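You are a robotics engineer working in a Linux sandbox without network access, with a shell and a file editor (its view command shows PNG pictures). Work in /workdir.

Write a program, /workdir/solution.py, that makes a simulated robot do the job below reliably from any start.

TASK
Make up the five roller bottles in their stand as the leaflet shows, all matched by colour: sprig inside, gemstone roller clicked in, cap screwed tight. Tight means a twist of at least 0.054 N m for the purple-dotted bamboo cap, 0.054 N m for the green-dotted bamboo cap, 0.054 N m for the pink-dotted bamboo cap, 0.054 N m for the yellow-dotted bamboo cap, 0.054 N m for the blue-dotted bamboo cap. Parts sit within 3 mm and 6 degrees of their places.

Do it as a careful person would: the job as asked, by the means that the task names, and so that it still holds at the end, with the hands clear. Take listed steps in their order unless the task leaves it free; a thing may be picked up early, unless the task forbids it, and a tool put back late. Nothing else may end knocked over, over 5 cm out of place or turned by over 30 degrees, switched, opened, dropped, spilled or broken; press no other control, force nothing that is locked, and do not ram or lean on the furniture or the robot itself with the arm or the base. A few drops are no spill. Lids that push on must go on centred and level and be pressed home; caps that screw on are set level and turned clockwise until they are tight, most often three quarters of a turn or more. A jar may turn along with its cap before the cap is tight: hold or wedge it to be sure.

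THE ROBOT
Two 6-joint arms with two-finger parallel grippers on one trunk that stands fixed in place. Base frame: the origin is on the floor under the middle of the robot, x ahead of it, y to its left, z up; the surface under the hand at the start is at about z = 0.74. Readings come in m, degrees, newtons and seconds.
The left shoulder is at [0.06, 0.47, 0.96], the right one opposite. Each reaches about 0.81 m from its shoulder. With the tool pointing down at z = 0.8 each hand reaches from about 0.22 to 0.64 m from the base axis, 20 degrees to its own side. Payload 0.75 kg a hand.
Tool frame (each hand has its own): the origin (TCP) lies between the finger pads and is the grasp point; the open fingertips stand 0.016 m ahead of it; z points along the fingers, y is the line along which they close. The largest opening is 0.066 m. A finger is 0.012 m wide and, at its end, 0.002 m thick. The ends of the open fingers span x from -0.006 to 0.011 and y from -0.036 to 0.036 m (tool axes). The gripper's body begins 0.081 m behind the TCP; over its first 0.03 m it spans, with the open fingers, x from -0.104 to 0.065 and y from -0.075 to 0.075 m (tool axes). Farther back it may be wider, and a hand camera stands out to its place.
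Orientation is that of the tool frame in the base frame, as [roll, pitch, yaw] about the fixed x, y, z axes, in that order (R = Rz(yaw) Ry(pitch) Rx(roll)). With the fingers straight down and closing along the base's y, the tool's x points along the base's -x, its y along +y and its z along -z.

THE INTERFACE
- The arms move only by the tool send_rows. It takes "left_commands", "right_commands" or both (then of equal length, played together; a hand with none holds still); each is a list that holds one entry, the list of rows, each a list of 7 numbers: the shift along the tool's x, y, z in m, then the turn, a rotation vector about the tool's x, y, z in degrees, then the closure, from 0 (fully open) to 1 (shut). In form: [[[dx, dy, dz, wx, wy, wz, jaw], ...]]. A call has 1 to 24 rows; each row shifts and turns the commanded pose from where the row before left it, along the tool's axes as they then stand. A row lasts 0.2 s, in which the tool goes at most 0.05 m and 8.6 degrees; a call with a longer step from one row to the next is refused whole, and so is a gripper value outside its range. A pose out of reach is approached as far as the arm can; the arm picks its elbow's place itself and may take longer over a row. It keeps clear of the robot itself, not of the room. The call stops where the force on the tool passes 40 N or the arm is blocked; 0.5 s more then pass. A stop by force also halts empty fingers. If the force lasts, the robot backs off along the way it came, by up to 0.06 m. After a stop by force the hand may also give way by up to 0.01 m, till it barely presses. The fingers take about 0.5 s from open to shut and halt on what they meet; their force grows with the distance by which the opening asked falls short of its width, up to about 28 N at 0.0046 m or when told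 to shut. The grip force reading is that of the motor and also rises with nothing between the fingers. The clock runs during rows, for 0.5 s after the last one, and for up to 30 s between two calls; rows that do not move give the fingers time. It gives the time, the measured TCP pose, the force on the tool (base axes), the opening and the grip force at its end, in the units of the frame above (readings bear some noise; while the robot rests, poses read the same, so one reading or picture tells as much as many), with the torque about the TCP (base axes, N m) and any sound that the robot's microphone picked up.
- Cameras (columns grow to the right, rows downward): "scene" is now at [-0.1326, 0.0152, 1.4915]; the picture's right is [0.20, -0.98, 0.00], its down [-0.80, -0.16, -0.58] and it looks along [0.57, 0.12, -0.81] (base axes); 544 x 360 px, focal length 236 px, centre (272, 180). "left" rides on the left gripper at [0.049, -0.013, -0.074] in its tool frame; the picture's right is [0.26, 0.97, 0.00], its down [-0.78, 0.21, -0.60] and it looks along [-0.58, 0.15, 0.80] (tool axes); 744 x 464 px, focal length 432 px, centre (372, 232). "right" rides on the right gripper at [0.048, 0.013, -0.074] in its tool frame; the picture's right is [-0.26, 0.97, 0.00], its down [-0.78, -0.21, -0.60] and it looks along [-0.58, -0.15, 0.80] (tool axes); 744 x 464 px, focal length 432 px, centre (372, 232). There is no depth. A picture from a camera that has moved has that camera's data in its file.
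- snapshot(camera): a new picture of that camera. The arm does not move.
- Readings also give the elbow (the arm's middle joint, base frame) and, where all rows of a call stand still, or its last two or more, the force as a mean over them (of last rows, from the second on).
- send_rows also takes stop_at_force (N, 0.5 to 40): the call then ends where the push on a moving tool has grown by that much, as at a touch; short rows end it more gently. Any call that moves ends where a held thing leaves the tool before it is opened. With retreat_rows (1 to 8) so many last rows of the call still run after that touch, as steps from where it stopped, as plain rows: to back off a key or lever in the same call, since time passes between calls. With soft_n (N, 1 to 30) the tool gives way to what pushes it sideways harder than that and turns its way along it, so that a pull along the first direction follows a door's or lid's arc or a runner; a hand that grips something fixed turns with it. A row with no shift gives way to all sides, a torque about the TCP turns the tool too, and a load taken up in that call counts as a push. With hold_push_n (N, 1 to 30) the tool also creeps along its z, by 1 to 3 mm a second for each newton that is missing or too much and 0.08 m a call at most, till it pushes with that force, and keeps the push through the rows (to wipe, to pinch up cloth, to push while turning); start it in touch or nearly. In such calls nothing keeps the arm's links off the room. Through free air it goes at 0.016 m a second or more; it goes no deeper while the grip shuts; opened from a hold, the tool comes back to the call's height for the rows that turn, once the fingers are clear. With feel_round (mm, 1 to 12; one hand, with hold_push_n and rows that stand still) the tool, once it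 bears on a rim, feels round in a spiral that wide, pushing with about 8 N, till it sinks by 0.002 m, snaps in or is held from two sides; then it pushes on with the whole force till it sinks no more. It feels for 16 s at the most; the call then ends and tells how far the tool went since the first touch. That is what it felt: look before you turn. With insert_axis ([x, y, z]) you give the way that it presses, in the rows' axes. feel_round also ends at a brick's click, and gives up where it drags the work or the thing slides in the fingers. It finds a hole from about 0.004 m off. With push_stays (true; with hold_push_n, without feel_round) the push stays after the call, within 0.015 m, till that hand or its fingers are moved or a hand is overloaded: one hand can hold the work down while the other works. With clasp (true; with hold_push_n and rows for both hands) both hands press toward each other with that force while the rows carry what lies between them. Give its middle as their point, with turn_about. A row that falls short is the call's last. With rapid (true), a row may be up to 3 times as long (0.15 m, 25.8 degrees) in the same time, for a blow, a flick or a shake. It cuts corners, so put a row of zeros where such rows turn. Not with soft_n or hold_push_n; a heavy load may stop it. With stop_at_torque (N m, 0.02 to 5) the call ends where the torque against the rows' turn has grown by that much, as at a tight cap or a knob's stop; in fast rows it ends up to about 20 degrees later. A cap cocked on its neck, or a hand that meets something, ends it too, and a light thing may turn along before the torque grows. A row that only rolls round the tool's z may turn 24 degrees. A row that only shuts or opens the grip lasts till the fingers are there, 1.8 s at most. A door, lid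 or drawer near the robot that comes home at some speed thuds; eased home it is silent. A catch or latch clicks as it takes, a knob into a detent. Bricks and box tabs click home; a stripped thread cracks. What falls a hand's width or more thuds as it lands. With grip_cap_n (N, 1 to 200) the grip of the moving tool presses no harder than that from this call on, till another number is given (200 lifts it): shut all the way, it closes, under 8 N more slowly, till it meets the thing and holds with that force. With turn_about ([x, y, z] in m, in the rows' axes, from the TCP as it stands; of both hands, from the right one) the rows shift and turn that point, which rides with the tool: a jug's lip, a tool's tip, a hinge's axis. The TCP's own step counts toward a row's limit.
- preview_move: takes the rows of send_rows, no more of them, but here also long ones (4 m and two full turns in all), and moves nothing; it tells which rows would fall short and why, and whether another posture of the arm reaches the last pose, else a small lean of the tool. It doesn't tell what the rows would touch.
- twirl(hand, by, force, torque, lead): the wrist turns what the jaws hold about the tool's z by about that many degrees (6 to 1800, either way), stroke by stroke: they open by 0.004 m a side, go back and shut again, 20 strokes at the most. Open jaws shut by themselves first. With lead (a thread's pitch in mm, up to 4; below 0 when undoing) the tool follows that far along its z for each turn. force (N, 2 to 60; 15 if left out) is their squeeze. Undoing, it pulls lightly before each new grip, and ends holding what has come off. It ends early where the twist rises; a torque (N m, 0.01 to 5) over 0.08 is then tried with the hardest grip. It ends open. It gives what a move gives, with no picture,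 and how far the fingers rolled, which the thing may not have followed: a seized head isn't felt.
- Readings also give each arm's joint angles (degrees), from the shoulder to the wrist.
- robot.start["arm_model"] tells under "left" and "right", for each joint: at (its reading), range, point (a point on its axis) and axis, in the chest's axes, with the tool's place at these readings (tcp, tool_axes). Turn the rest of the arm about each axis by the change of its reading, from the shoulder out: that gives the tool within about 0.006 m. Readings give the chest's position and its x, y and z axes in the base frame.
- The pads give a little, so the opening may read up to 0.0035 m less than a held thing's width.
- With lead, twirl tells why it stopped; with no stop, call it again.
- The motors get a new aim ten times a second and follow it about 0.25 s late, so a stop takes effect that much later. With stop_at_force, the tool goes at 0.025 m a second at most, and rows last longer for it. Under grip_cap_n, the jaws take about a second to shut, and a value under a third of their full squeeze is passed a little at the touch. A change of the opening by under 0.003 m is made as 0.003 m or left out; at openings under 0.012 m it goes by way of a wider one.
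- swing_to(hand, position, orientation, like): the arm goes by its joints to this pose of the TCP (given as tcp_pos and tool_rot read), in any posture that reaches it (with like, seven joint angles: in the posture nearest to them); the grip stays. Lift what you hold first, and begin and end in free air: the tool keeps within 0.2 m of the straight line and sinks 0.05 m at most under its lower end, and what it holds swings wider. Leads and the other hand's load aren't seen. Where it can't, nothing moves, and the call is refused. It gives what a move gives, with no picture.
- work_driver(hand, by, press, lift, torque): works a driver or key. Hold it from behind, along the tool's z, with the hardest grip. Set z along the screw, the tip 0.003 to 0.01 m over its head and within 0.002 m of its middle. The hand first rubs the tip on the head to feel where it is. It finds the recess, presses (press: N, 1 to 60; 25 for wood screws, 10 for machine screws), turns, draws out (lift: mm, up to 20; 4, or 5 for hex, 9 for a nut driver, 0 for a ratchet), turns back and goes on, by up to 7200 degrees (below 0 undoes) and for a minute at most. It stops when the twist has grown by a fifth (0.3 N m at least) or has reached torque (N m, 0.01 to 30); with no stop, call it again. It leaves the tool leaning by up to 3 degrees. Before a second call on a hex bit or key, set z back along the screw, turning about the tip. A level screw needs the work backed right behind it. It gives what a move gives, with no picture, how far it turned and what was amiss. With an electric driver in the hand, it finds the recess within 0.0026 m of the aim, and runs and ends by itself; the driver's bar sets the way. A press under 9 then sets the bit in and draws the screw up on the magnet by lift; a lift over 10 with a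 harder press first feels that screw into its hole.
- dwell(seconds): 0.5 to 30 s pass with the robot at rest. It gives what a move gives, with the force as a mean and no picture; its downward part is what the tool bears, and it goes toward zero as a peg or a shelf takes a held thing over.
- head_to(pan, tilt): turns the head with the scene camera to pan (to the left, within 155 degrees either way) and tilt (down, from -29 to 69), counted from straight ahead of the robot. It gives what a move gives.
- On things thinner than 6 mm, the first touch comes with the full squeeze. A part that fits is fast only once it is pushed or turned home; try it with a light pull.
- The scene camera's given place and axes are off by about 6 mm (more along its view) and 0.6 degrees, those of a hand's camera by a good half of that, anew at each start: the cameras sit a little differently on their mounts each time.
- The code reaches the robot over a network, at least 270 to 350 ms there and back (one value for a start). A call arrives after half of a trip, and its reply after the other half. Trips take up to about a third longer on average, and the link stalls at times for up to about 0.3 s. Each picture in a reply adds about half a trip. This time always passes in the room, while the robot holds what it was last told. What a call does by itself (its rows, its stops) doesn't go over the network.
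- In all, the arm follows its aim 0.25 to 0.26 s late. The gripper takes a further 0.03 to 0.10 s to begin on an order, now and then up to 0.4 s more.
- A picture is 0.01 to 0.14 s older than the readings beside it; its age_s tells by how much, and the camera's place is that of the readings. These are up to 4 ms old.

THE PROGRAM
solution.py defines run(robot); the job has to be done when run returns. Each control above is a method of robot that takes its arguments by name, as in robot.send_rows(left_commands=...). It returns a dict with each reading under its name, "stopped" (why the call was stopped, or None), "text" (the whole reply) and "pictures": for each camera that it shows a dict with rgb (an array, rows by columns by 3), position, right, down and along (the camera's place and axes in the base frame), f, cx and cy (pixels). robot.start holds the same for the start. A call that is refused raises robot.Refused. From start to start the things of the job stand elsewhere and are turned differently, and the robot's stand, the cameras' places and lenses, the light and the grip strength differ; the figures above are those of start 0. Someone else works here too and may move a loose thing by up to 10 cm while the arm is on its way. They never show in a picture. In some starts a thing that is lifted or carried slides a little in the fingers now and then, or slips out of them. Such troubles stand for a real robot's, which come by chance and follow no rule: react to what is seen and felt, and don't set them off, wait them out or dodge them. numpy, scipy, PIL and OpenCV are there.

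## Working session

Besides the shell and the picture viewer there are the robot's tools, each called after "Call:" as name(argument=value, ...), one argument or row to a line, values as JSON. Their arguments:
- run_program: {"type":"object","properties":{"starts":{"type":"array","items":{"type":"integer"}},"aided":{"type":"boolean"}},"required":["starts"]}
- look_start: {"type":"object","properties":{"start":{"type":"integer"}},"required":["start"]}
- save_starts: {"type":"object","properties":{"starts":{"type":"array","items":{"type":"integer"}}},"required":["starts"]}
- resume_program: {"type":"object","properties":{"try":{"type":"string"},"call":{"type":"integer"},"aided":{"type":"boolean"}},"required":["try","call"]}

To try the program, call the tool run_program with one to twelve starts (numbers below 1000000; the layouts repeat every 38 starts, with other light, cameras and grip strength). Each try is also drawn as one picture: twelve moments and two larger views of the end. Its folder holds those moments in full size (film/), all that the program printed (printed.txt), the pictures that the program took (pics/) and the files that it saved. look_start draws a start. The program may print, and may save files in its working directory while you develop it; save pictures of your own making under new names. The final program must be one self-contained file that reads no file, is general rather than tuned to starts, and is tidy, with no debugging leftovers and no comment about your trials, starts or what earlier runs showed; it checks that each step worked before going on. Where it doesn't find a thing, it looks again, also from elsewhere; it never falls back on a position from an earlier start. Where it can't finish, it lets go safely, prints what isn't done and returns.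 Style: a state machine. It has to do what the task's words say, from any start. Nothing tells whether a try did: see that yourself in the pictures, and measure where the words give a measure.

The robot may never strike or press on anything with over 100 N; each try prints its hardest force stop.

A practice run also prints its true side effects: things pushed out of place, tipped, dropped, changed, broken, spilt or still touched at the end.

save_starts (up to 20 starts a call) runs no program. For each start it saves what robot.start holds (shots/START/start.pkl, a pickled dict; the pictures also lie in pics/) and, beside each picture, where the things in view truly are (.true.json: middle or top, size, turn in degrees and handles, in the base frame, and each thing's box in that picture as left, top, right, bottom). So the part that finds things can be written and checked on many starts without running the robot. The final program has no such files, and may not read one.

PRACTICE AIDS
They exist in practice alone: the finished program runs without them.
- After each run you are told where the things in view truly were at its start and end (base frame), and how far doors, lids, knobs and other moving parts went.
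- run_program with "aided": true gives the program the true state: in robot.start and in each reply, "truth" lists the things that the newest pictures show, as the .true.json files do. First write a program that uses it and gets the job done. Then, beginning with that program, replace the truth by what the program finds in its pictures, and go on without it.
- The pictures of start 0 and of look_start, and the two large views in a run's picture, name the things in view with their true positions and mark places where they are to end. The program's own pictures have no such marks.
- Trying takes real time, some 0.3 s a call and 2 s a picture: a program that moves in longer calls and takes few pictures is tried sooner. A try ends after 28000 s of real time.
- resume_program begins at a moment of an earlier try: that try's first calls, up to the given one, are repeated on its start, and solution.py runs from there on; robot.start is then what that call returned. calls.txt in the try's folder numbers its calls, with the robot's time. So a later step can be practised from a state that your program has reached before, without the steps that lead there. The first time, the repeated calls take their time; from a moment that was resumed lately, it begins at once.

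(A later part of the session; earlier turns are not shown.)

```bash
cd /workdir && ls src && wc -l src/*.py && cat b.sh && cat src/a_*.py src/b_*.py
```

```text
a_kin.py
b_board.py
c_arm.py
d_shape.py
e_see.py
f_plan.py
g_move.py
h_job.py
x1.py
x10.py
x11.py
x12.py
x13.py
x14.py
x15.py
x16.py
x17.py
x18.py
x19.py
x2.py
x20.py
x21.py
x22.py
x23.py
x24.py
x25.py
x26.py
x27.py
x28.py
x29.py
x3.py
x30.py
x4.py
x5.py
x6.py
x7.py
x8.py
x9.py
x_rig.py
y_dev.py
    99 src/a_kin.py
   254 src/b_board.py
   248 src/c_arm.py
    32 src/d_shape.py
   485 src/e_see.py
   326 src/f_plan.py
   268 src/g_move.py
   483 src/h_job.py
    48 src/x1.py
    24 src/x10.py
    11 src/x11.py
    28 src/x12.py
    18 src/x13.py
    26 src/x14.py
    26 src/x15.py
    16 src/x16.py
    29 src/x17.py
    26 src/x18.py
    44 src/x19.py
    67 src/x2.py
    22 src/x20.py
    25 src/x21.py
    27 src/x22.py
    39 src/x23.py
    34 src/x24.py
    33 src/x25.py
    39 src/x26.py
    35 src/x27.py
    38 src/x28.py
    38 src/x29.py
    46 src/x3.py
     5 src/x30.py
    36 src/x4.py
    20 src/x5.py
    24 src/x6.py
    21 src/x7.py
    16 src/x8.py
    23 src/x9.py
   110 src/x_rig.py
    96 src/y_dev.py
  3285 total
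#!/bin/bash
# dev build: b.sh [checkpoint]
cd /workdir; cat src/[a-h]_*.py src/y_dev.py > solution.py; if [ -n "$1" ]; then echo "RESUME='$1'" >> solution.py; else echo "RESUME=None" >> solution.py; fi
[ -n "$2" ] && cat $2 >> solution.py
python -m pyflakes solution.py 2>/dev/null | grep -v "redefinition\|unused" ; python -c "compile(open('solution.py').read(),'s','exec')"
import collections
import enum
import itertools
import re

import numpy as np
import cv2
from scipy.optimize import minimize
from scipy.spatial.transform import Rotation

UP = np.array([0.0, 0.0, 1.0])
SHOULDER = {"left": np.array([0.06, 0.47, 0.96]), "right": np.array([0.06, -0.47, 0.96])}
MIRROR = {"left": -1.0, "right": 1.0}
UPPER, FORE, HAND = np.hypot(0.0595, 0.3), 0.3, 0.1998
BEND = np.degrees(np.arctan2(0.0595, 0.3))
LOW = np.array([-175.0, -104.0, 2.0, -175.0, -105.0, -175.0])
HIGH = np.array([175.0, 70.0, 178.0, 175.0, 126.0, 175.0])


def unit(v):
    v = np.asarray(v, float)
    return v / (np.linalg.norm(v) + 1e-12)


def turn(axis, degrees):
    return Rotation.from_rotvec(unit(axis) * np.radians(degrees)).as_matrix()


def rot_y(degrees):
    c, s = np.cos(np.radians(degrees)), np.sin(np.radians(degrees))
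    return np.array([[c, 0, s], [0, 1, 0], [-s, 0, c]])


def rot_z(degrees):
    c, s = np.cos(np.radians(degrees)), np.sin(np.radians(degrees))
    return np.array([[c, -s, 0], [s, c, 0], [0, 0, 1]])


def rotvec(R):
    return Rotation.from_matrix(R).as_rotvec(degrees=True)


def from_rotvec(w):
    return Rotation.from_rotvec(w, degrees=True).as_matrix()


def pose(R, p):
    T = np.eye(4)
    T[:3, :3], T[:3, 3] = R, p
    return T


def about(point, R):
    return pose(R, point - R @ point)


def inverse(T):
    return pose(T[:3, :3].T, -T[:3, :3].T @ T[:3, 3])


def apply(T, p):
    return np.asarray(p) @ T[:3, :3].T + T[:3, 3]


def forward(side, q):
    s = MIRROR[side]
    R1 = rot_z(s * q[0])
    elbow = SHOULDER[side] + R1 @ rot_y(q[1]) @ [0.0595, 0, 0.3]
    R3 = R1 @ rot_y(q[1] + q[2])
    wrist = elbow + R3[:, 2] * FORE
    R = R3 @ rot_z(s * q[3]) @ rot_y(q[4]) @ rot_z(s * q[5])
    return pose(R, wrist + R[:, 2] * HAND)


def joints_for(side, T):
    """Both wrist postures (elbow up) for a tool pose; empty if it is out of reach."""
    s = MIRROR[side]
    w = T[:3, 3] - T[:3, 2] * HAND - SHOULDER[side]
    d = np.linalg.norm(w)
    c = (d * d - UPPER ** 2 - FORE ** 2) / (2 * UPPER * FORE)
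    if abs(c) > 1:
        return []
    knee = np.arccos(c)
    q1 = np.degrees(np.arctan2(w[1], w[0]))
    lean = np.arctan2(np.hypot(w[0], w[1]), w[2]) - np.arctan2(FORE * np.sin(knee), UPPER + FORE * c)
    q2, q3 = np.degrees(lean) - BEND, np.degrees(knee) + BEND
    M = (rot_z(q1) @ rot_y(q2 + q3)).T @ T[:3, :3]
    out = []
    for flip in (1, -1):
        q5 = flip * np.degrees(np.arccos(np.clip(M[2, 2], -1, 1)))
        q4 = np.degrees(np.arctan2(flip * M[1, 2], flip * M[0, 2]))
        q6 = np.degrees(np.arctan2(flip * M[2, 1], -flip * M[2, 0]))
        out.append(np.array([s * q1, q2, q3, s * q4, q5, s * q6]))
    return out


def tool_axes(heading, lean, roll=0.0):
    """Fingers leaning `lean` degrees from straight down toward `heading`; roll 0 has the camera underneath."""
    return rot_z(heading) @ rot_y(180 - lean) @ rot_z(roll)


# ---------------------------------------------------------------- pictures and the work board
# Places are given in the board's frame: origin in the middle of its top, x away from the robot, y to the left.

BOARD_TOP, TABLE, CELL = 0.749, -0.009, 0.02
BOARD_TINT = np.array([0.865, 1.0, 1.12])
BOARD = (np.array([-0.14, -0.32, TABLE]), np.array([0.14, 0.32, 0.0]))
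STAND = (np.array([0.008, -0.122, 0.0]), np.array([0.072, 0.122, 0.028]))
SPRIG_STRIP = (np.array([-0.09, 0.116, 0.0]), np.array([-0.06, 0.3, 0.018]))
ROLLER_STRIP = (np.array([-0.09, -0.3, 0.0]), np.array([-0.06, -0.116, 0.012]))


class Picture:
    """A picture with its camera's pose (columns: right, down, along)."""

    def __init__(self, data):
        self.raw = self.rgb = np.ascontiguousarray(data["rgb"])
        self.f, self.centre = data["f"], np.array([data["cx"], data["cy"]]) - 0.5
        u, _, v = np.linalg.svd(np.array([data["right"], data["down"], data["along"]]).T)
        self.given = self.T = pose(u @ v, data["position"])

    def balance(self, gains):
        """Takes out the camera's colour cast; burnt-out pixels stay white."""
        level = np.arange(256.0)[:, None]
        table = level * (gains + (1 - gains) * (level / 255) ** 6)
        self.rgb = cv2.LUT(self.raw, np.clip(np.round(table), 0, 255).astype(np.uint8)[None])

    def project(self, points):
        p = (np.asarray(points) - self.T[:3, 3]) @ self.T[:3, :3]
        return p[..., :2] / np.maximum(p[..., 2:], 1e-3) * self.f + self.centre

    def lines(self, uv):
        d = (np.asarray(uv, float) - self.centre) / self.f
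        return np.concatenate([d, np.ones_like(d[..., :1])], -1)

    def rays(self, uv):
        return self.lines(uv) @ self.T[:3, :3].T

    def on_level(self, uv, z):
        d = self.rays(uv)
        return self.T[:3, 3] + d * ((z - self.T[2, 3]) / np.minimum(d[..., 2:], -1e-3))

    def within(self, uv, margin=0):
        h, w = self.rgb.shape[:2]
        return (uv[..., 0] >= margin) & (uv[..., 0] <= w - 1 - margin) & (uv[..., 1] >= margin) & (uv[..., 1] <= h - 1 - margin)


def sample(image, uv):
    """Bilinear values of an image at any array of pixel places."""
    flat = np.asarray(uv, np.float32).reshape(-1, 2)
    n = len(flat)
    flat = np.concatenate([flat, np.zeros((-n % 1024, 2), np.float32)]).reshape(-1, 1024, 2)
    out = cv2.remap(image, flat, None, cv2.INTER_LINEAR, borderMode=cv2.BORDER_REPLICATE)
    return out.reshape((-1,) + image.shape[2:])[:n].reshape(np.shape(uv)[:-1] + image.shape[2:])


def box_hit(origin, rays, box):
    """How far along each ray the box is met (inf where it is missed)."""
    with np.errstate(divide="ignore", invalid="ignore"):
        a, b = (box[0] - origin) / rays, (box[1] - origin) / rays
    near, far = np.minimum(a, b).max(-1), np.maximum(a, b).min(-1)
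    return np.where((near <= far) & (near > 0), near, np.inf)


def blue_mask(rgb):
    red, green, blue = cv2.split(cv2.GaussianBlur(rgb.astype(np.float32), (0, 0), 1.2) + 3)
    return ((blue > 1.1 * red) & (blue > 60) & (green > 1.03 * red)) | ((blue > 245) & (blue > red - 2))


def shows_board(origin, rays):
    """Which rays end on the board's bare top."""
    seen = np.isfinite(box_hit(origin, rays, BOARD))
    for box in (STAND, SPRIG_STRIP, ROLLER_STRIP):
        seen &= ~np.isfinite(box_hit(origin, rays, box))
    return seen


def find_board(picture):
    """The board's pose in the base frame from a head picture, and how well it matched (0 to 1)."""
    step = 0.004
    x, y = np.meshgrid(np.arange(0.05, 0.9, step), np.arange(-0.85, 0.85, step), indexing="ij")
    uv = picture.project(np.stack([x, y, np.full_like(x, BOARD_TOP)], -1))
    s = picture.rgb.astype(np.float32) + 8
    blueness, weight = sample(np.log(s[..., 2] / s[..., 0]), uv), sample(np.clip((s[..., 2] - 50) / 40, 0, 1), uv) * picture.within(uv)
    wood, blue = np.percentile(blueness[weight > 0.5], (35, 93))
    seen = (np.clip((blueness - (wood + blue) / 2) / 0.15, -1, 1) * weight).astype(np.float32)
    u, v = np.meshgrid(np.arange(-58, 59) * step, np.arange(-98, 99) * step, indexing="ij")
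    best = (-1.0, None)
    for yaw in range(-16, 17, 2):
        p = np.stack([u, v, 0 * u], -1) @ rot_z(yaw)
        eye = np.array([-0.5, 0.0, 0.7])
        model = np.where(shows_board(eye, p - eye), 1.0, -1.0) * ((abs(p[..., 0]) < 0.165) & (abs(p[..., 1]) < 0.345))
        score = cv2.matchTemplate(seen, model.astype(np.float32), cv2.TM_CCORR) / np.abs(model).sum()
        i, j = np.unravel_index(score.argmax(), score.shape)
        if score[i, j] > best[0]:
            best = (float(score[i, j]), pose(rot_z(yaw), [x[i + 58, 0], y[0, j + 98], BOARD_TOP]))
    return best[1], best[0]


def grid_points(picture, blue):
    """Points on the board's pale grid lines, with the lines' normals in the picture."""
    area = cv2.erode(blue.astype(np.uint8), np.ones((9, 9), np.uint8)) > 0
    if area.sum() < 3000:
        return np.zeros((0, 2)), np.zeros((0, 2))
    g = cv2.GaussianBlur(np.log(picture.rgb.astype(np.float32) @ np.float32([0.5, 0.4, 0.1]) + 5), (0, 0), 1.5)
    gx, gy = cv2.Sobel(g, -1, 1, 0, scale=1 / 8), cv2.Sobel(g, -1, 0, 1, scale=1 / 8)
    xx, yy, xy = (cv2.Sobel(g, -1, a, b, scale=1 / 4) for a, b in ((2, 0), (0, 2), (1, 1)))
    spread = np.hypot((xx - yy) / 2, xy)
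    weight = np.clip(spread - (xx + yy) / 2, 0, 0.02) * area
    c, s, total = (cv2.GaussianBlur(a * weight, (0, 0), 2.5) for a in ((yy - xx) / 2, -xy, spread))
    angle = 0.5 * np.arctan2(s, c)
    nx, ny = np.cos(angle), np.sin(angle)
    curve = xx * nx * nx + 2 * xy * nx * ny + yy * ny * ny
    shift = -(gx * nx + gy * ny) / np.minimum(curve, -1e-6)
    ok = area & (curve < -4 * np.median(abs(xy[area]))) & (abs(shift) < 0.55) & (np.hypot(c, s) > 0.75 * total)
    v, u = np.nonzero(ok)
    normals = np.c_[nx[ok], ny[ok]]
    return np.c_[u, v] + normals * shift[ok][:, None], normals


def fit_grid(picture, blue, rough):
    """The camera's pose from the grid, up to whole cells, with its information matrix; None if it isn't clear."""
    uv, normals = grid_points(picture, blue)
    if len(uv) < 300:
        return None
    R, c = picture.T[:3, :3], picture.T[:3, 3].copy()
    d = picture.lines(uv)
    planes = np.cross(d, np.c_[-normals[:, 1], normals[:, 0], 0 * uv[:, 0]])
    planes /= np.linalg.norm(planes, axis=1)[:, None]
    for scale in (0.12, 0.08, 0.05, 0.03, 0.03, 0.02, 0.02) if rough else (None,):
        W = planes @ R.T
        along = (abs(W[:, 1]) < abs(W[:, 0])).astype(int)
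        r = W[np.arange(len(W)), along]
        if scale:
            J, w = np.cross(W, np.eye(3)[along]), 1 / (1 + (r / scale) ** 2) ** 2
            R = from_rotvec(np.degrees(np.linalg.solve(J.T @ (J * w[:, None]) + 1e-3 * np.eye(3), -J.T @ (w * r)))) @ R
    keep = (abs(r) < 0.07) & ((d @ R.T)[:, 2] < -0.25)
    d, k = d[keep], 1 - along[keep]
    i = np.arange(len(d))
    if min((k == 0).sum(), (k == 1).sum()) < 100:
        return None
    if rough:
        D = d @ R.T
        heights = c[2] + np.arange(-0.03, 0.03, 0.0005)
        waves = np.exp(2j * np.pi * heights[:, None] * (D[i, k] / -D[:, 2]) / CELL)
        phases = np.stack([waves[:, k == 0].sum(1), waves[:, k == 1].sum(1)], 1)
        best = abs(phases).sum(1).argmax()
        found = -np.angle(phases[best]) * CELL / 2 / np.pi
        c = np.r_[found + np.round((c[:2] - found) / CELL) * CELL, heights[best]]
    for scale in (5, 4, 3, 3, 2, 2, 1.5, 1, 0.7, 0.5, 0.5):
        D = d @ R.T
        N = np.zeros((len(D), 3))
        N[i, k], N[:, 2] = c[2], np.round((c[k] - c[2] * D[i, k] / D[:, 2]) / CELL) * CELL - c[k]
        pixels = picture.f / np.linalg.norm((N @ R)[:, :2], axis=1)
        J = np.zeros((len(D), 6))
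        J[:, :3], J[i, 3 + k], J[:, 5] = np.cross(D, N), -D[:, 2], D[i, k]
        J *= pixels[:, None]
        r = (N * D).sum(1) * pixels
        w = 1 / (1 + (r / scale) ** 2) ** 2
        H = J.T @ (J * w[:, None])
        step = np.linalg.solve(H + 1e-3 * np.eye(6), -J.T @ (w * r))
        R, c = from_rotvec(np.degrees(step[:3])) @ R, c + step[3:]
    if min((abs(r[k == 0]) < 1).mean(), (abs(r[k == 1]) < 1).mean()) < 0.75:
        return None
    return pose(R, c), H


def beside_fingers(picture):
    """Columns and rows of a thin spread of the pixels that the open fingers leave free."""
    v, u = np.mgrid[2:picture.rgb.shape[0]:4, 2:picture.rgb.shape[1]:4]
    free = v < 90 + 0.9 * np.maximum(0, 240 - abs(u - 372) * 1.2) + 260 * (abs(u - 372) < 120)
    return u[free], v[free]


def board_colours(picture):
    """The well exposed pixels in which the board should show."""
    u, v = beside_fingers(picture)
    rgb = picture.raw[v, u][shows_board(picture.T[:3, 3], picture.rays(np.c_[u, v]))].astype(float)
    return rgb[(rgb.max(1) < 240) & (rgb.min(1) > 50) & (rgb[:, 2] > 0.9 * rgb[:, 0])]


def whole_cells(picture, blue, T):
    """The shift by whole cells at which the board's outline fits the picture; None if no shift stands out."""
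    u, v = beside_fingers(picture)
    rays = picture.lines(np.c_[u, v]) @ T[:3, :3].T
    shifts = [np.array([i, j, 0]) * CELL for i in range(-2, 3) for j in range(-2, 3)]
    wrong = np.array([(shows_board(T[:3, 3] + s, rays) != blue[v, u]).sum() for s in shifts])
    first, second = np.argsort(wrong)[:2]
    return shifts[first] if wrong[second] - wrong[first] > 60 else None


class Calibration:
    """Where a hand and its camera truly are for given readings: joint offsets, camera mount and arm base."""

    SPREAD = np.array([2.0] * 6 + [0.4] * 3 + [3.5] * 3 + [0.5, 0.5, 1.0] + [15.0, 15.0, 2.0])
    FLOOR = np.diag(np.r_[np.full(3, np.radians(0.03)), np.full(3, 0.00015)] ** 2)

    def __init__(self, side, board, mount):
        self.side, self.board, self.given_mount = side, board, mount
        self.views, self.colours, self.gains = [], np.zeros((0, 3)), np.ones(3)
        self.use(np.zeros(18))

    def use(self, x):
        self.x, self.offsets = x, x[:6]
        self.mount = pose(np.eye(3), x[9:12] / 1000) @ self.given_mount @ pose(from_rotvec(x[6:9]), np.zeros(3))
        self.from_base = inverse(self.board) @ pose(np.eye(3), x[15:18] / 1000) @ about(SHOULDER[self.side], from_rotvec(x[12:15]))
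        self.to_base = inverse(self.from_base)
        self.shoulder = apply(self.from_base, SHOULDER[self.side])

    def tool(self, q):
        return self.from_base @ forward(self.side, q + self.offsets)

    def joints(self, T):
        return [q - self.offsets for q in joints_for(self.side, self.to_base @ T)]

    def learn(self, picture, q):
        """Adds what the grid in a picture tells; True if it was of use."""
        picture.T = self.tool(q) @ self.mount
        if len(self.views) < 12:
            self.colours = np.vstack([self.colours, board_colours(picture)])
            if len(self.colours) > 300:
                self.gains = BOARD_TINT / np.median(self.colours / self.colours[:, 1:2], 0)
        picture.balance(self.gains)
        blue, rough = blue_mask(picture.rgb), len(self.views) < 5
        fit = fit_grid(picture, blue, rough)
        if fit is None:
            return False
        T, H = fit
        if rough:
            shift = whole_cells(picture, blue, T)
            if shift is None:
                return False
            T[:3, 3] += shift
        self.views.append((q, T, np.linalg.cholesky(np.linalg.inv(np.linalg.inv(H) * 2.0 + self.FLOOR)).T))
        self.refit()
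        return True

    def misfit(self, x):
        self.use(x)
        seen = np.array([view[1] for view in self.views])
        model = np.array([self.tool(view[0]) for view in self.views]) @ self.mount
        turns = Rotation.from_matrix(model[:, :3, :3] @ seen[:, :3, :3].transpose(0, 2, 1)).as_rotvec()
        return np.einsum("nij,nj->ni", np.array([view[2] for view in self.views]), np.c_[turns, model[:, :3, 3] - seen[:, :3, 3]])

    def refit(self):
        x = self.x.copy()
        for scale in (100.0, 20.0, 6.0, 4.0) if len(self.views) < 8 else (6.0, 4.0):
            r = self.misfit(x)
            J = np.stack([(self.misfit(x + step * 1e-3) - r).ravel() / 1e-3 for step in np.eye(18)], 1)
            w = np.repeat(1 / (1 + (r * r).sum(1) / scale ** 2), 6)
            prior = 1 / self.SPREAD ** 2
            H = J.T @ (J * w[:, None]) + np.diag(prior)
            x = x - np.linalg.solve(H, J.T @ (w * r.ravel()) + prior * x)
```

```bash
cd /workdir && cat src/h_job.py
```

```text
# ---------------------------------------------------------------- the job

WORK_AREA = ((-0.21, -0.41), (0.23, 0.43))
ORDER = (BOTTLE, SPRIG, ROLLER, CAP)
LEAST_MATCH = {BOTTLE: 0.3, SPRIG: 0.22, ROLLER: 0.53, CAP: 0.42}
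MOUTH = {BOTTLE: STAND_TOP, SPRIG: NECK_TOP, ROLLER: NECK_TOP, CAP: NECK_TOP + 0.014}
ENTERED = {BOTTLE: STAND_TOP - 0.003, SPRIG: NECK_TOP - 0.026, ROLLER: NECK_TOP - 0.0018, CAP: NECK_TOP - 0.003}
FEELING = {kind: [0 * UP] + [level(heading) * radius for heading in (36, 216, 126, 306) if radius]
           for kind, radius in ((BOTTLE, 0.002), (SPRIG, 0.002), (ROLLER, 0.0014), (CAP, 0.0015))}
CAP_HOME, THREAD_TURN = 0.082, 560.0
MOST_FAILURES, MOST_TROUBLES = 8, 60

State = enum.Enum("State", "CALIBRATE SURVEY CHOOSE LOCATE PLAN PICK SET_DOWN INSERT PRESS VERIFY REGRIP SCREW TIGHTEN INSPECT RECOVER PARK REPORT DONE")


class Job:
    """The state machine: each state is the method of that name and returns the next state."""

    def __init__(self, robot):
        self.robot, self.world = robot, World()
        self.arms = [Arm(self, side) for side in ("left", "right")]
        self.arm = self.thing = self.held = self.way = self.picture = self.screwing = None
        self.fast, self.done, self.given_up = set(), set(), set()  # parts clicked or tight; parts seen finished; colours
        self.failures, self.shunned, self.troubles, self.surveys = collections.Counter(), [], 0, 0
        self.outdated, self.clicked, self.putting_back = True, False, 0

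    def run(self, state=State.CALIBRATE):
        while state is not State.DONE:
            dev(self, "state", state)
            try:
                state = getattr(self, state.name.lower())()
            except Exception as trouble:
                print(f"{state.name.lower()} ({self.thing}): {trouble}")
                dev(self, "trouble", trouble)
                self.failures[str(self.thing)] += 1
                self.troubles += 1
                state = State.RECOVER if self.troubles < MOST_TROUBLES + 10 else State.REPORT

    # ------------------------------------------------------------ helpers

    @property
    def key(self):
        return self.thing.kind.name, self.thing.colour

    def call(self, name, **arguments):
        reply = getattr(self.robot, name)(**arguments)
        dev(self, "call", name, reply)
        if "clock" in reply:
            self.clicked |= re.search("heard:.*(snap|click)", reply["text"]) is not None
            for arm in self.arms:
                arm.read(reply)
        return reply

    def use(self, arm):
        """Makes this the working arm and sends the other out of the way."""
        for other in self.arms:
            if other is not arm and abs(other.q - PARKED).max() > 16:
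                self.arm = other
                travel(other, self.world.room(), PARKED)
        self.arm = arm or self.arm

    def nearest_arm(self, point):
        return min(self.arms, key=lambda arm: np.linalg.norm(point - arm.cal.shoulder))

    def watch(self, target, wish, without=()):
        """A close picture of a target, by the working arm if that can see it well."""
        room = self.world.room()
        for arm in sorted(self.arms, key=lambda arm: np.linalg.norm(target - arm.cal.shoulder) - 0.08 * (arm is self.arm)):
            q = viewpoint(arm, room, self.world.room(without), target, wish)
            if q is not None:
                self.use(arm)
                arm.open()
                travel(arm, room, q)
                return arm.look()
        raise Trouble("no place to look from")

    def seen_in_place(self, kind, colour):
        """Looks at a place in the stand, from up to three sides; the height of the part's foot, or None if it isn't there."""
        world, stand_seen = self.world, False
        for back in (-1, 0, 0.8), (-0.8, 0.6, 0.8), (-0.8, -0.6, 0.8):
            target = apply(world.stand, [HOLE_X, SLOT_Y[colour], 0.06])
            picture = self.watch(target, lambda way: 4 * np.linalg.norm(way - unit(back)), [(part.name, colour) for part in ORDER])
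            stand, count = fit_stand(world.stand, [picture], fine=False)
            dev(self, "stand", stand, count)
            if count >= 2:
                world.stand, stand_seen = stand, True
                height = height_in_place(world.seat(BOTTLE, colour), kind, picture)
                dev(self, "height", kind, colour, height)
                if height is not None:
                    return height
        if not stand_seen:
            self.outdated = True
            raise Trouble("the stand isn't where it was")
        return None

    def stand_shows(self, picture):
        """Whether a picture shows the stand, or a bottle in it, where it is thought to be."""
        world = self.world
        stand, count = fit_stand(world.stand, [picture], fine=False)
        if count and np.linalg.norm(stand[:3, 3] - world.stand[:3, 3]) < 0.003:
            return True
        for bottle in (world.in_stand(BOTTLE, colour) for colour in COLOURS if (BOTTLE.name, colour) in world.made):
            seen, match = still_there(bottle, [picture])
            if match > LEAST_MATCH[BOTTLE] and np.linalg.norm(seen.centre - bottle.centre) < 0.004:
                return True
        return False

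    def holding(self, picture):
        """Whether the part is still in the fingers; the opening doesn't tell that of a sprig, but a picture does."""
        if self.held.kind is SPRIG:
            return in_hand(self.held, picture)[1] > 0.12
        return self.arm.width > self.way.pick.grasp.width - 0.006

    def carry(self, goal, like):
        """Takes the held part over a pose, sees how it sits in the fingers, and gives the tool's pose for the goal."""
        arm = self.arm
        travel(arm, self.world.room(), arm.joints(moved(carrying(self.held, goal, like.T), 0.012 * UP), like.q), self.held)
        self.picture = arm.look()
        dev(self, "held")
        if not self.holding(self.picture):
            raise Trouble("it slipped out of the fingers")
        if self.held.kind in (ROLLER, CAP) and not self.way.pick.grasp.ends:
            held, match = in_hand(self.held, self.picture)
            if match > 0.3:
                self.held.centre += 0.75 * np.clip(held.centre - self.held.centre, -0.0016, 0.0016)
        return carrying(self.held, goal, like.T)

    def check_stand(self):
        """Makes sure that nobody has moved the stand; a camera that looks past it is drawn back for that."""
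        arm, room, q = self.arm, self.world.room(), self.arm.q
        if self.stand_shows(self.picture):
            return
        back = posture(arm, moved(arm.T, 0.02 * UP - 0.17 * unit(self.picture.T[:3, 2] * [1, 1, 0])))[1]
        if back is None or min(room.for_hand(arm, arm.cal.tool(back), arm.width)) < 0.02:
            return
        travel(arm, room, back, self.held)
        picture = arm.look()
        in_view = sum(len(views_of(stand_dot(self.world.stand, colour), [picture])) for colour in COLOURS)
        dev(self, "note", "second look at the stand", in_view, self.stand_shows(picture))
        if in_view >= 3 and not self.stand_shows(picture) and not self.failures[str(self.thing)]:
            self.outdated = True
            raise Trouble("the stand isn't where it was")
        travel(arm, room, q, self.held)

    def entry(self, seat):
        """The pose in which a part comes to the mouth. A bottle finds its hole best leaning away from the arm."""
        arm, kind = self.arm, seat.kind
        outward, room = unit((seat.centre - arm.cal.shoulder) * [1, 1, 0]), self.world.room()
        for tilt in (9, 6, 3, 0) if kind is BOTTLE else (0,):
            axis = unit(UP + outward * np.tan(np.radians(tilt)))
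            foot = np.r_[seat.centre[:2], MOUTH[kind]] - outward * 0.0013 * (tilt > 0)
            entry = Thing(kind, seat.colour, foot + axis * kind.length / 2, axis)
            T = carrying(self.held, entry, self.way.put.T)
            q = posture(arm, moved(T, 0.024 * UP))[1]
            if q is not None and q[2] > 32 and room.for_hand(arm, moved(T, -0.005 * UP), arm.width)[0] > 0.003:
                break
        return entry

    def note_in_stand(self):
        self.world.made[self.key] = self.world.seat(self.thing.kind, self.thing.colour).carried(inverse(self.world.stand))

    def approach(self, arm, opening, T, like):
        """Brings an arm's open fingers to the waiting pose of a grasp."""
        self.use(arm)
        arm.open(opening)
        travel(arm, self.world.room(), arm.joints(backed(T), like))

    def let_go(self, gap, away):
        arm = self.arm
        arm.open(arm.width + 2 * gap)
        self.held = None
        arm.glide(0.012 * unit(away[:3, 3] - arm.T[:3, 3]))
        arm.trace(column(arm, arm.q, arm.T[2, 3] + 0.03))

    # ------------------------------------------------------------ states

    def calibrate(self):
        """Finds the work board with the head's camera, which gives the arms a first idea of where it lies."""
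        for arm in self.arms:
            if not arm.swing(PARKED):
                raise Trouble("an arm can't get out of the head's view")
        for pan, tilt in (0, 50), (15, 55), (-15, 45), (0, 60):
            self.call("head_to", pan=pan, tilt=tilt)
            board, match = find_board(Picture(self.call("snapshot", camera="scene")["pictures"]["scene"]))
            dev(self, "board", board, match)
            if match > 0.4:
                for arm in self.arms:
                    arm.cal = Calibration(arm.side, board, arm.mount)
                return State.SURVEY
        print("The work board doesn't show.")
        return State.REPORT

    def survey(self):
        """Looks the whole work area over, which also calibrates the arms, and notes where everything is."""
        world, pictures = self.world, []
        shift = level(100 * self.surveys) * 0.03 * (self.surveys > 0)
        self.surveys += 1
        for arm in sorted(self.arms, key=lambda arm: arm is not self.arm):
            self.use(arm)
            arm.open()
            taken = []
            for q in survey_postures(arm, shift):
                travel(arm, world.room(), q)
                taken.append(arm.look())
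            if len(arm.cal.views) < 6:
                raise Trouble("too little of the board's grid showed")
            pictures += [arm.placed(picture) for picture in taken]
        world.leaflet = find_leaflet(pictures) or world.leaflet
        stand = find_stand(pictures, WORK_AREA)
        if stand is None:
            raise Trouble("the stand doesn't show")
        world.stand, world.loose, self.outdated = stand, [], False
        for kind in ORDER:
            missing = [colour for colour in COLOURS if (kind.name, colour) not in world.made]
            for thing, match in find_all(kind, missing, pictures, WORK_AREA, world.leaflet):
                thing.colour = thing.colour or colour_of(thing, pictures)
                dev(self, "seen", thing, match)
                if match > LEAST_MATCH[kind]:
                    world.loose.append(thing)
        return State.CHOOSE

    def choose(self):
        """The leaflet's order: all bottles, all sprigs, all rollers, all caps; of each, the hardest to reach first."""
        world = self.world
        if self.troubles >= MOST_TROUBLES or self.surveys >= 3 * MOST_FAILURES:
            return State.PARK
        if self.outdated:
            return State.SURVEY
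        for kind in ORDER:
            wanted = [colour for colour in COLOURS if (kind.name, colour) not in self.done]
            self.given_up |= {colour for colour in wanted if self.failures[f"{colour} {kind.name}"] >= MOST_FAILURES}
            wanted = [colour for colour in wanted if colour not in self.given_up]
            if not wanted:
                continue
            begun = [colour for colour in wanted if (kind.name, colour) in world.made]
            things = [thing for thing in world.loose if thing.kind is kind and thing.colour in wanted + [None]]
            things = [thing for thing in things if self.failures[str(thing)] < MOST_FAILURES]
            if begun or not things:
                self.thing = world.seat(kind, (begun or wanted)[0])
                return State.VERIFY

            def reach(thing):
                seat = world.seat(kind, thing.colour).centre
                return np.linalg.norm(seat - (self.arms[0] if kind is BOTTLE else self.nearest_arm(seat)).cal.shoulder)

            self.thing = min(things, key=lambda thing: (self.failures[str(thing)], -reach(thing) if thing.colour else -9))
            return State.LOCATE
        return State.INSPECT

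    def locate(self):
        """Takes a close look at the chosen part, and a second from elsewhere if it isn't just as expected."""
        old, kind = self.thing, self.thing.kind
        target = old.at(kind.length / 2 + kind.mark)
        best = unit(UP + 0.7 * old.axis) if old.colour is None else UP if old.lies else None
        self.picture = self.watch(target, lambda way: 4 * (abs(way[2] - 0.75) if best is None else np.linalg.norm(way - best)), [old])
        pictures = [self.picture]
        thing, match = still_there(old, pictures)
        if old.colour is None:
            thing, match = refined(thing, pictures)
            thing.colour = colour_of(thing, pictures)
        dev(self, "seen", thing, match)
        if match < LEAST_MATCH[kind] or np.linalg.norm(thing.foot - old.foot) > 0.0025 or self.failures[str(old)] or not thing.colour:
            first, top = unit(self.picture.T[:3, 3] - target), thing.axis * (thing.colour is None)
            pictures.append(self.watch(target, lambda way: 8 * abs(np.linalg.norm(way - first) - 0.7) - 6 * way @ top, [old]))
            others = [other for other in self.world.loose if other is not old]
            found = [refined(thing, pictures)] + search(kind, old.colour, pictures, (target[:2] - 0.04, target[:2] + 0.04), 3)
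            found = [pair for pair in found if all(np.linalg.norm(pair[0].centre - other.centre) > 0.008 for other in others)]
            thing, match = max(found, key=lambda pair: pair[1], default=(thing, 0.0))
            thing.colour = colour_of(thing, pictures) or old.colour if kind in (ROLLER, CAP) else old.colour
            dev(self, "seen", thing, match)
        self.world.loose.remove(old)
        if match < LEAST_MATCH[kind]:
            self.failures[str(old)] += 1
            self.outdated = True
            return State.CHOOSE
        self.world.loose.append(thing)
        self.thing = thing
        return State.CHOOSE if thing.colour != old.colour else State.PLAN

    def plan(self):
        self.way = Planner(self.world, self.arms, self.thing, self.shunned).plan()
        dev(self, "plan", self.way)
        if self.way is None:
            raise Trouble("there is no way to take it")
        return State.PICK

    def pick(self):
        """Looks once more from right before the part, takes it and lifts it."""
        pick, thing = self.way.pick, self.thing
        arm, grasp = pick.arm, pick.grasp
        self.approach(arm, pick.opening, pick.T, pick.q)
        picture = arm.look()
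        if views_of(thing, [picture]):
            seen, match = still_there(thing, [picture])
            dev(self, "seen", seen, match)
            if match < 0.6 * LEAST_MATCH[thing.kind] and not self.failures[str(thing)]:
                raise Trouble("it isn't where it was")
            seen, match = still_there(thing, [picture, self.picture])
            dev(self, "seen", seen, match)
            if match > LEAST_MATCH[thing.kind]:
                thing.centre, thing.axis = seen.centre, seen.axis
        self.shunned.append((arm.side, pick.q))
        close_in(arm, grasp.on(thing, pick.spin), grasp.point)
        if thing.kind is SPRIG:
            arm.pinch(grasp.point)
        else:
            arm.shut()
        dev(self, "gripped")
        if not -0.0045 < arm.width - grasp.width < 0.003:
            raise Trouble("the fingers didn't get hold of it")
        self.held, self.putting_back = between_pads(thing.carried(inverse(arm.T)), grasp), 0
        self.world.loose.remove(thing)
        arm.glide(UP * (0.026 if thing.kind is SPRIG else 0.012))
        self.shunned.pop()
        return State.INSERT if self.way.final else State.SET_DOWN

    def set_down(self):
        """Lays the held part on the board, to take it another way."""
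        arm, goal, put = self.arm, self.way.goal, self.way.put
        T = self.carry(Thing(goal.kind, goal.colour, goal.centre + 0.015 * UP, goal.axis), put)
        arm.line(moved(T, -0.006 * UP), 0.01)
        descend(arm, self.held.centre, goal.centre - 0.001 * UP, goal.centre[2] + 0.004, TOUCH)
        arm.relax()
        self.thing = Thing(goal.kind, goal.colour, np.r_[apply(arm.T, self.held.centre)[:2], goal.centre[2]], goal.axis)
        self.world.loose.append(self.thing)
        self.let_go((put.opening - put.grasp.width) / 2, backed(arm.T))
        self.failures[f"moving {self.thing}"] += 1
        if self.failures[f"moving {self.thing}"] > 3:
            self.failures[str(self.thing)] += 1
        return State.CHOOSE if self.putting_back or self.failures[f"moving {self.thing}"] > 3 else State.LOCATE

    def insert(self):
        """Lowers the part into or onto its place, trying round about if it meets the rim."""
        arm, kind, colour = self.arm, self.thing.kind, self.thing.colour
        seat, self.clicked = self.world.seat(kind, colour), False
        entry = self.entry(seat)
        T = self.carry(entry.carried(moved(np.eye(4), 0.012 * UP)), self.way.put)
        self.check_stand()
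        dev(self, "target", seat, entry)
        depth, limit, urge = {BOTTLE: (STAND_TOP - 0.005, 5.5, 3.0 * (entry.axis[2] > 0.9999)), SPRIG: (seat.foot[2], 4.5, 0.0),
                              ROLLER: (seat.foot[2] - 0.001, 4.5, 2.0), CAP: (seat.foot[2] - 0.001, 5.5, 3.0)}[kind]
        for offset in FEELING[kind]:
            arm.line(moved(T, offset), 0.006)
            height = descend(arm, self.held.foot, np.r_[entry.foot[:2], depth] + offset, MOUTH[kind], limit, urge)
            dev(self, "lowered", offset, height)
            if height < ENTERED[kind]:
                break
            arm.glide(entry.axis * (max(MOUTH[kind] - height, 0) + 0.012))
            if height > MOUTH[kind] + 0.003:  # it has slid in the fingers
                self.held.centre -= self.held.axis * (height - MOUTH[kind])
                T = moved(T, entry.axis * (height - MOUTH[kind]))
        else:
            raise Trouble("it doesn't go in")
        if kind in (ROLLER, CAP):
            return State.PRESS
        if kind is BOTTLE:
            arm.line(carrying(self.held, standing(kind, colour, seat.centre, 0.016), arm.T), 0.004)
            height = descend(arm, self.held.foot, seat.foot, STAND_TOP, 6.5, 3.0)
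            dev(self, "lowered", offset, height)
            if height > HOLE_FLOOR + 0.008:
                raise Trouble("it doesn't go down")
        arm.relax()
        self.note_in_stand()
        self.let_go(0.003, moved(arm.T, UP))
        return State.VERIFY

    def press(self):
        """Presses a roller until it clicks, or a cap onto the start of its thread."""
        arm, kind, foot = self.arm, self.thing.kind, self.held.foot
        self.note_in_stand()
        self.held, q = None, arm.q
        for force in (4, 8, 11, 14, 17, 20, 24, 28) if kind is ROLLER else (3, 6):
            arm.press(q, foot, -force * UP)
            dev(self, "pressed", force, foot)
            if kind is ROLLER and self.clicked:
                self.fast.add(self.key)
                break
        arm.relax()
        self.let_go(0.003, moved(arm.T, UP))
        return State.VERIFY

    def verify(self):
        """Looks at the part in its place, and tells what is still to be done to it."""
        kind, key = self.thing.kind, self.key
        height = self.seen_in_place(kind, self.thing.colour)
        if height is None and not (kind is ROLLER and key in self.fast):
            self.world.made.pop(key, None)
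            self.fast.discard(key)
            self.failures[str(self.thing)] += 1
            self.outdated = True
            return State.CHOOSE
        self.note_in_stand()
        if kind is ROLLER and key not in self.fast:
            self.failures[str(self.thing)] += 1
            if height > FOOT_LEVEL[ROLLER.name] + 0.0004 or self.failures[str(self.thing)] < 3:
                return State.REGRIP if self.failures[str(self.thing)] < MOST_FAILURES else State.CHOOSE
        if kind is CAP and key in self.fast and height > CAP_HOME + 0.0015:
            self.fast.discard(key)
            raise Trouble("the cap hasn't gone down")
        if kind is CAP and key not in self.fast:
            return State.SCREW
        self.done.add(key)
        return State.CHOOSE

    def regrip(self):
        """Takes hold of a roller that sits in its neck but hasn't clicked, to press it again."""
        seat = self.world.seat(ROLLER, self.thing.colour)
        planner = Planner(self.world, self.arms, seat)
        holds = filter(None, (planner.fitting_hold(arm, grasp) for arm in self.arms for grasp in planner.fitting))
        hold = min(holds, key=lambda hold: hold.cost, default=None)
        if hold is None:
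            raise Trouble("there is no way to take it")
        self.approach(hold.arm, hold.opening, hold.T, hold.q)
        close_in(hold.arm, moved(hold.T, 0.001 * UP), hold.grasp.point)
        hold.arm.shut()
        self.held, self.clicked = seat.carried(inverse(hold.T)), False
        return State.PRESS

    def screw(self):
        """Runs a cap down its thread, stroke by stroke."""
        world, colour = self.world, self.thing.colour
        room = world.room(without=[(kind.name, colour) for kind in ORDER])
        cap = standing(CAP, colour, world.in_stand(BOTTLE, colour).centre, CAP_HOME + 0.002)
        screwing = self.screwing = max((Screwing(arm, room, cap) for arm in self.arms), key=lambda option: option.worth)
        dev(self, "stroke", screwing)
        if len(screwing.path) < 3:
            raise Trouble("there is no room to turn it")
        first = screwing.arm.cal.tool(screwing.path[0])
        self.approach(screwing.arm, screwing.grasp.width + 0.008, first, screwing.path[0])
        close_in(screwing.arm, first, screwing.grasp.point)
        left = THREAD_TURN
        while left > 0:
            left -= max(screwing.plain_stroke(left), 20.0)
        return State.TIGHTEN

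    def tighten(self):
        """Turns the cap on with its bottle wedged, toward either side by turns, till the twist has ended two strokes."""
        rises = 0
        for stroke in range(14):
            rises += self.screwing.wedged_stroke(min(11 + stroke // 2, 13), (-1) ** stroke)
            if rises == 2:
                self.fast.add(self.key)
                self.let_go(0.0, moved(self.arm.T, UP))
                return State.VERIFY
        raise Trouble("the cap doesn't get tight")

    def inspect(self):
        """A last look at every finished bottle."""
        for colour in COLOURS:
            self.thing = self.world.seat(CAP, colour)
            if self.key in self.done and (self.seen_in_place(CAP, colour) or 1.0) > CAP_HOME + 0.0015:
                self.done.discard(self.key)
                raise Trouble("the cap isn't as it was left")
        return State.PARK

    def recover(self):
        """Puts back what the hand still holds, and gets the hand clear."""
        arm = self.arm
        if arm is None:
            return State.CALIBRATE
        if self.held is not None and self.putting_back < 4 and self.holding(arm.look()):
            self.putting_back += 1
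            self.way = self.way._replace(put=self.way.pick, goal=self.thing, final=False)
            return State.SET_DOWN
        self.outdated |= self.held is not None
        self.let_go(0.004, backed(arm.T))
        return State.CHOOSE

    def park(self):
        self.use(None)
        return State.REPORT

    def report(self):
        steps = {BOTTLE: "in the stand", SPRIG: "in its bottle", ROLLER: "clicked in", CAP: "screwed tight"}
        left = [f"the {colour} {kind.name} isn't {steps[kind]}" for kind in ORDER for colour in COLOURS if (kind.name, colour) not in self.done]
        print("Not done: " + "; ".join(left) + "." if left else "All five bottles are made up.")
        return State.DONE


def run(robot):
    Job(robot).run()
```

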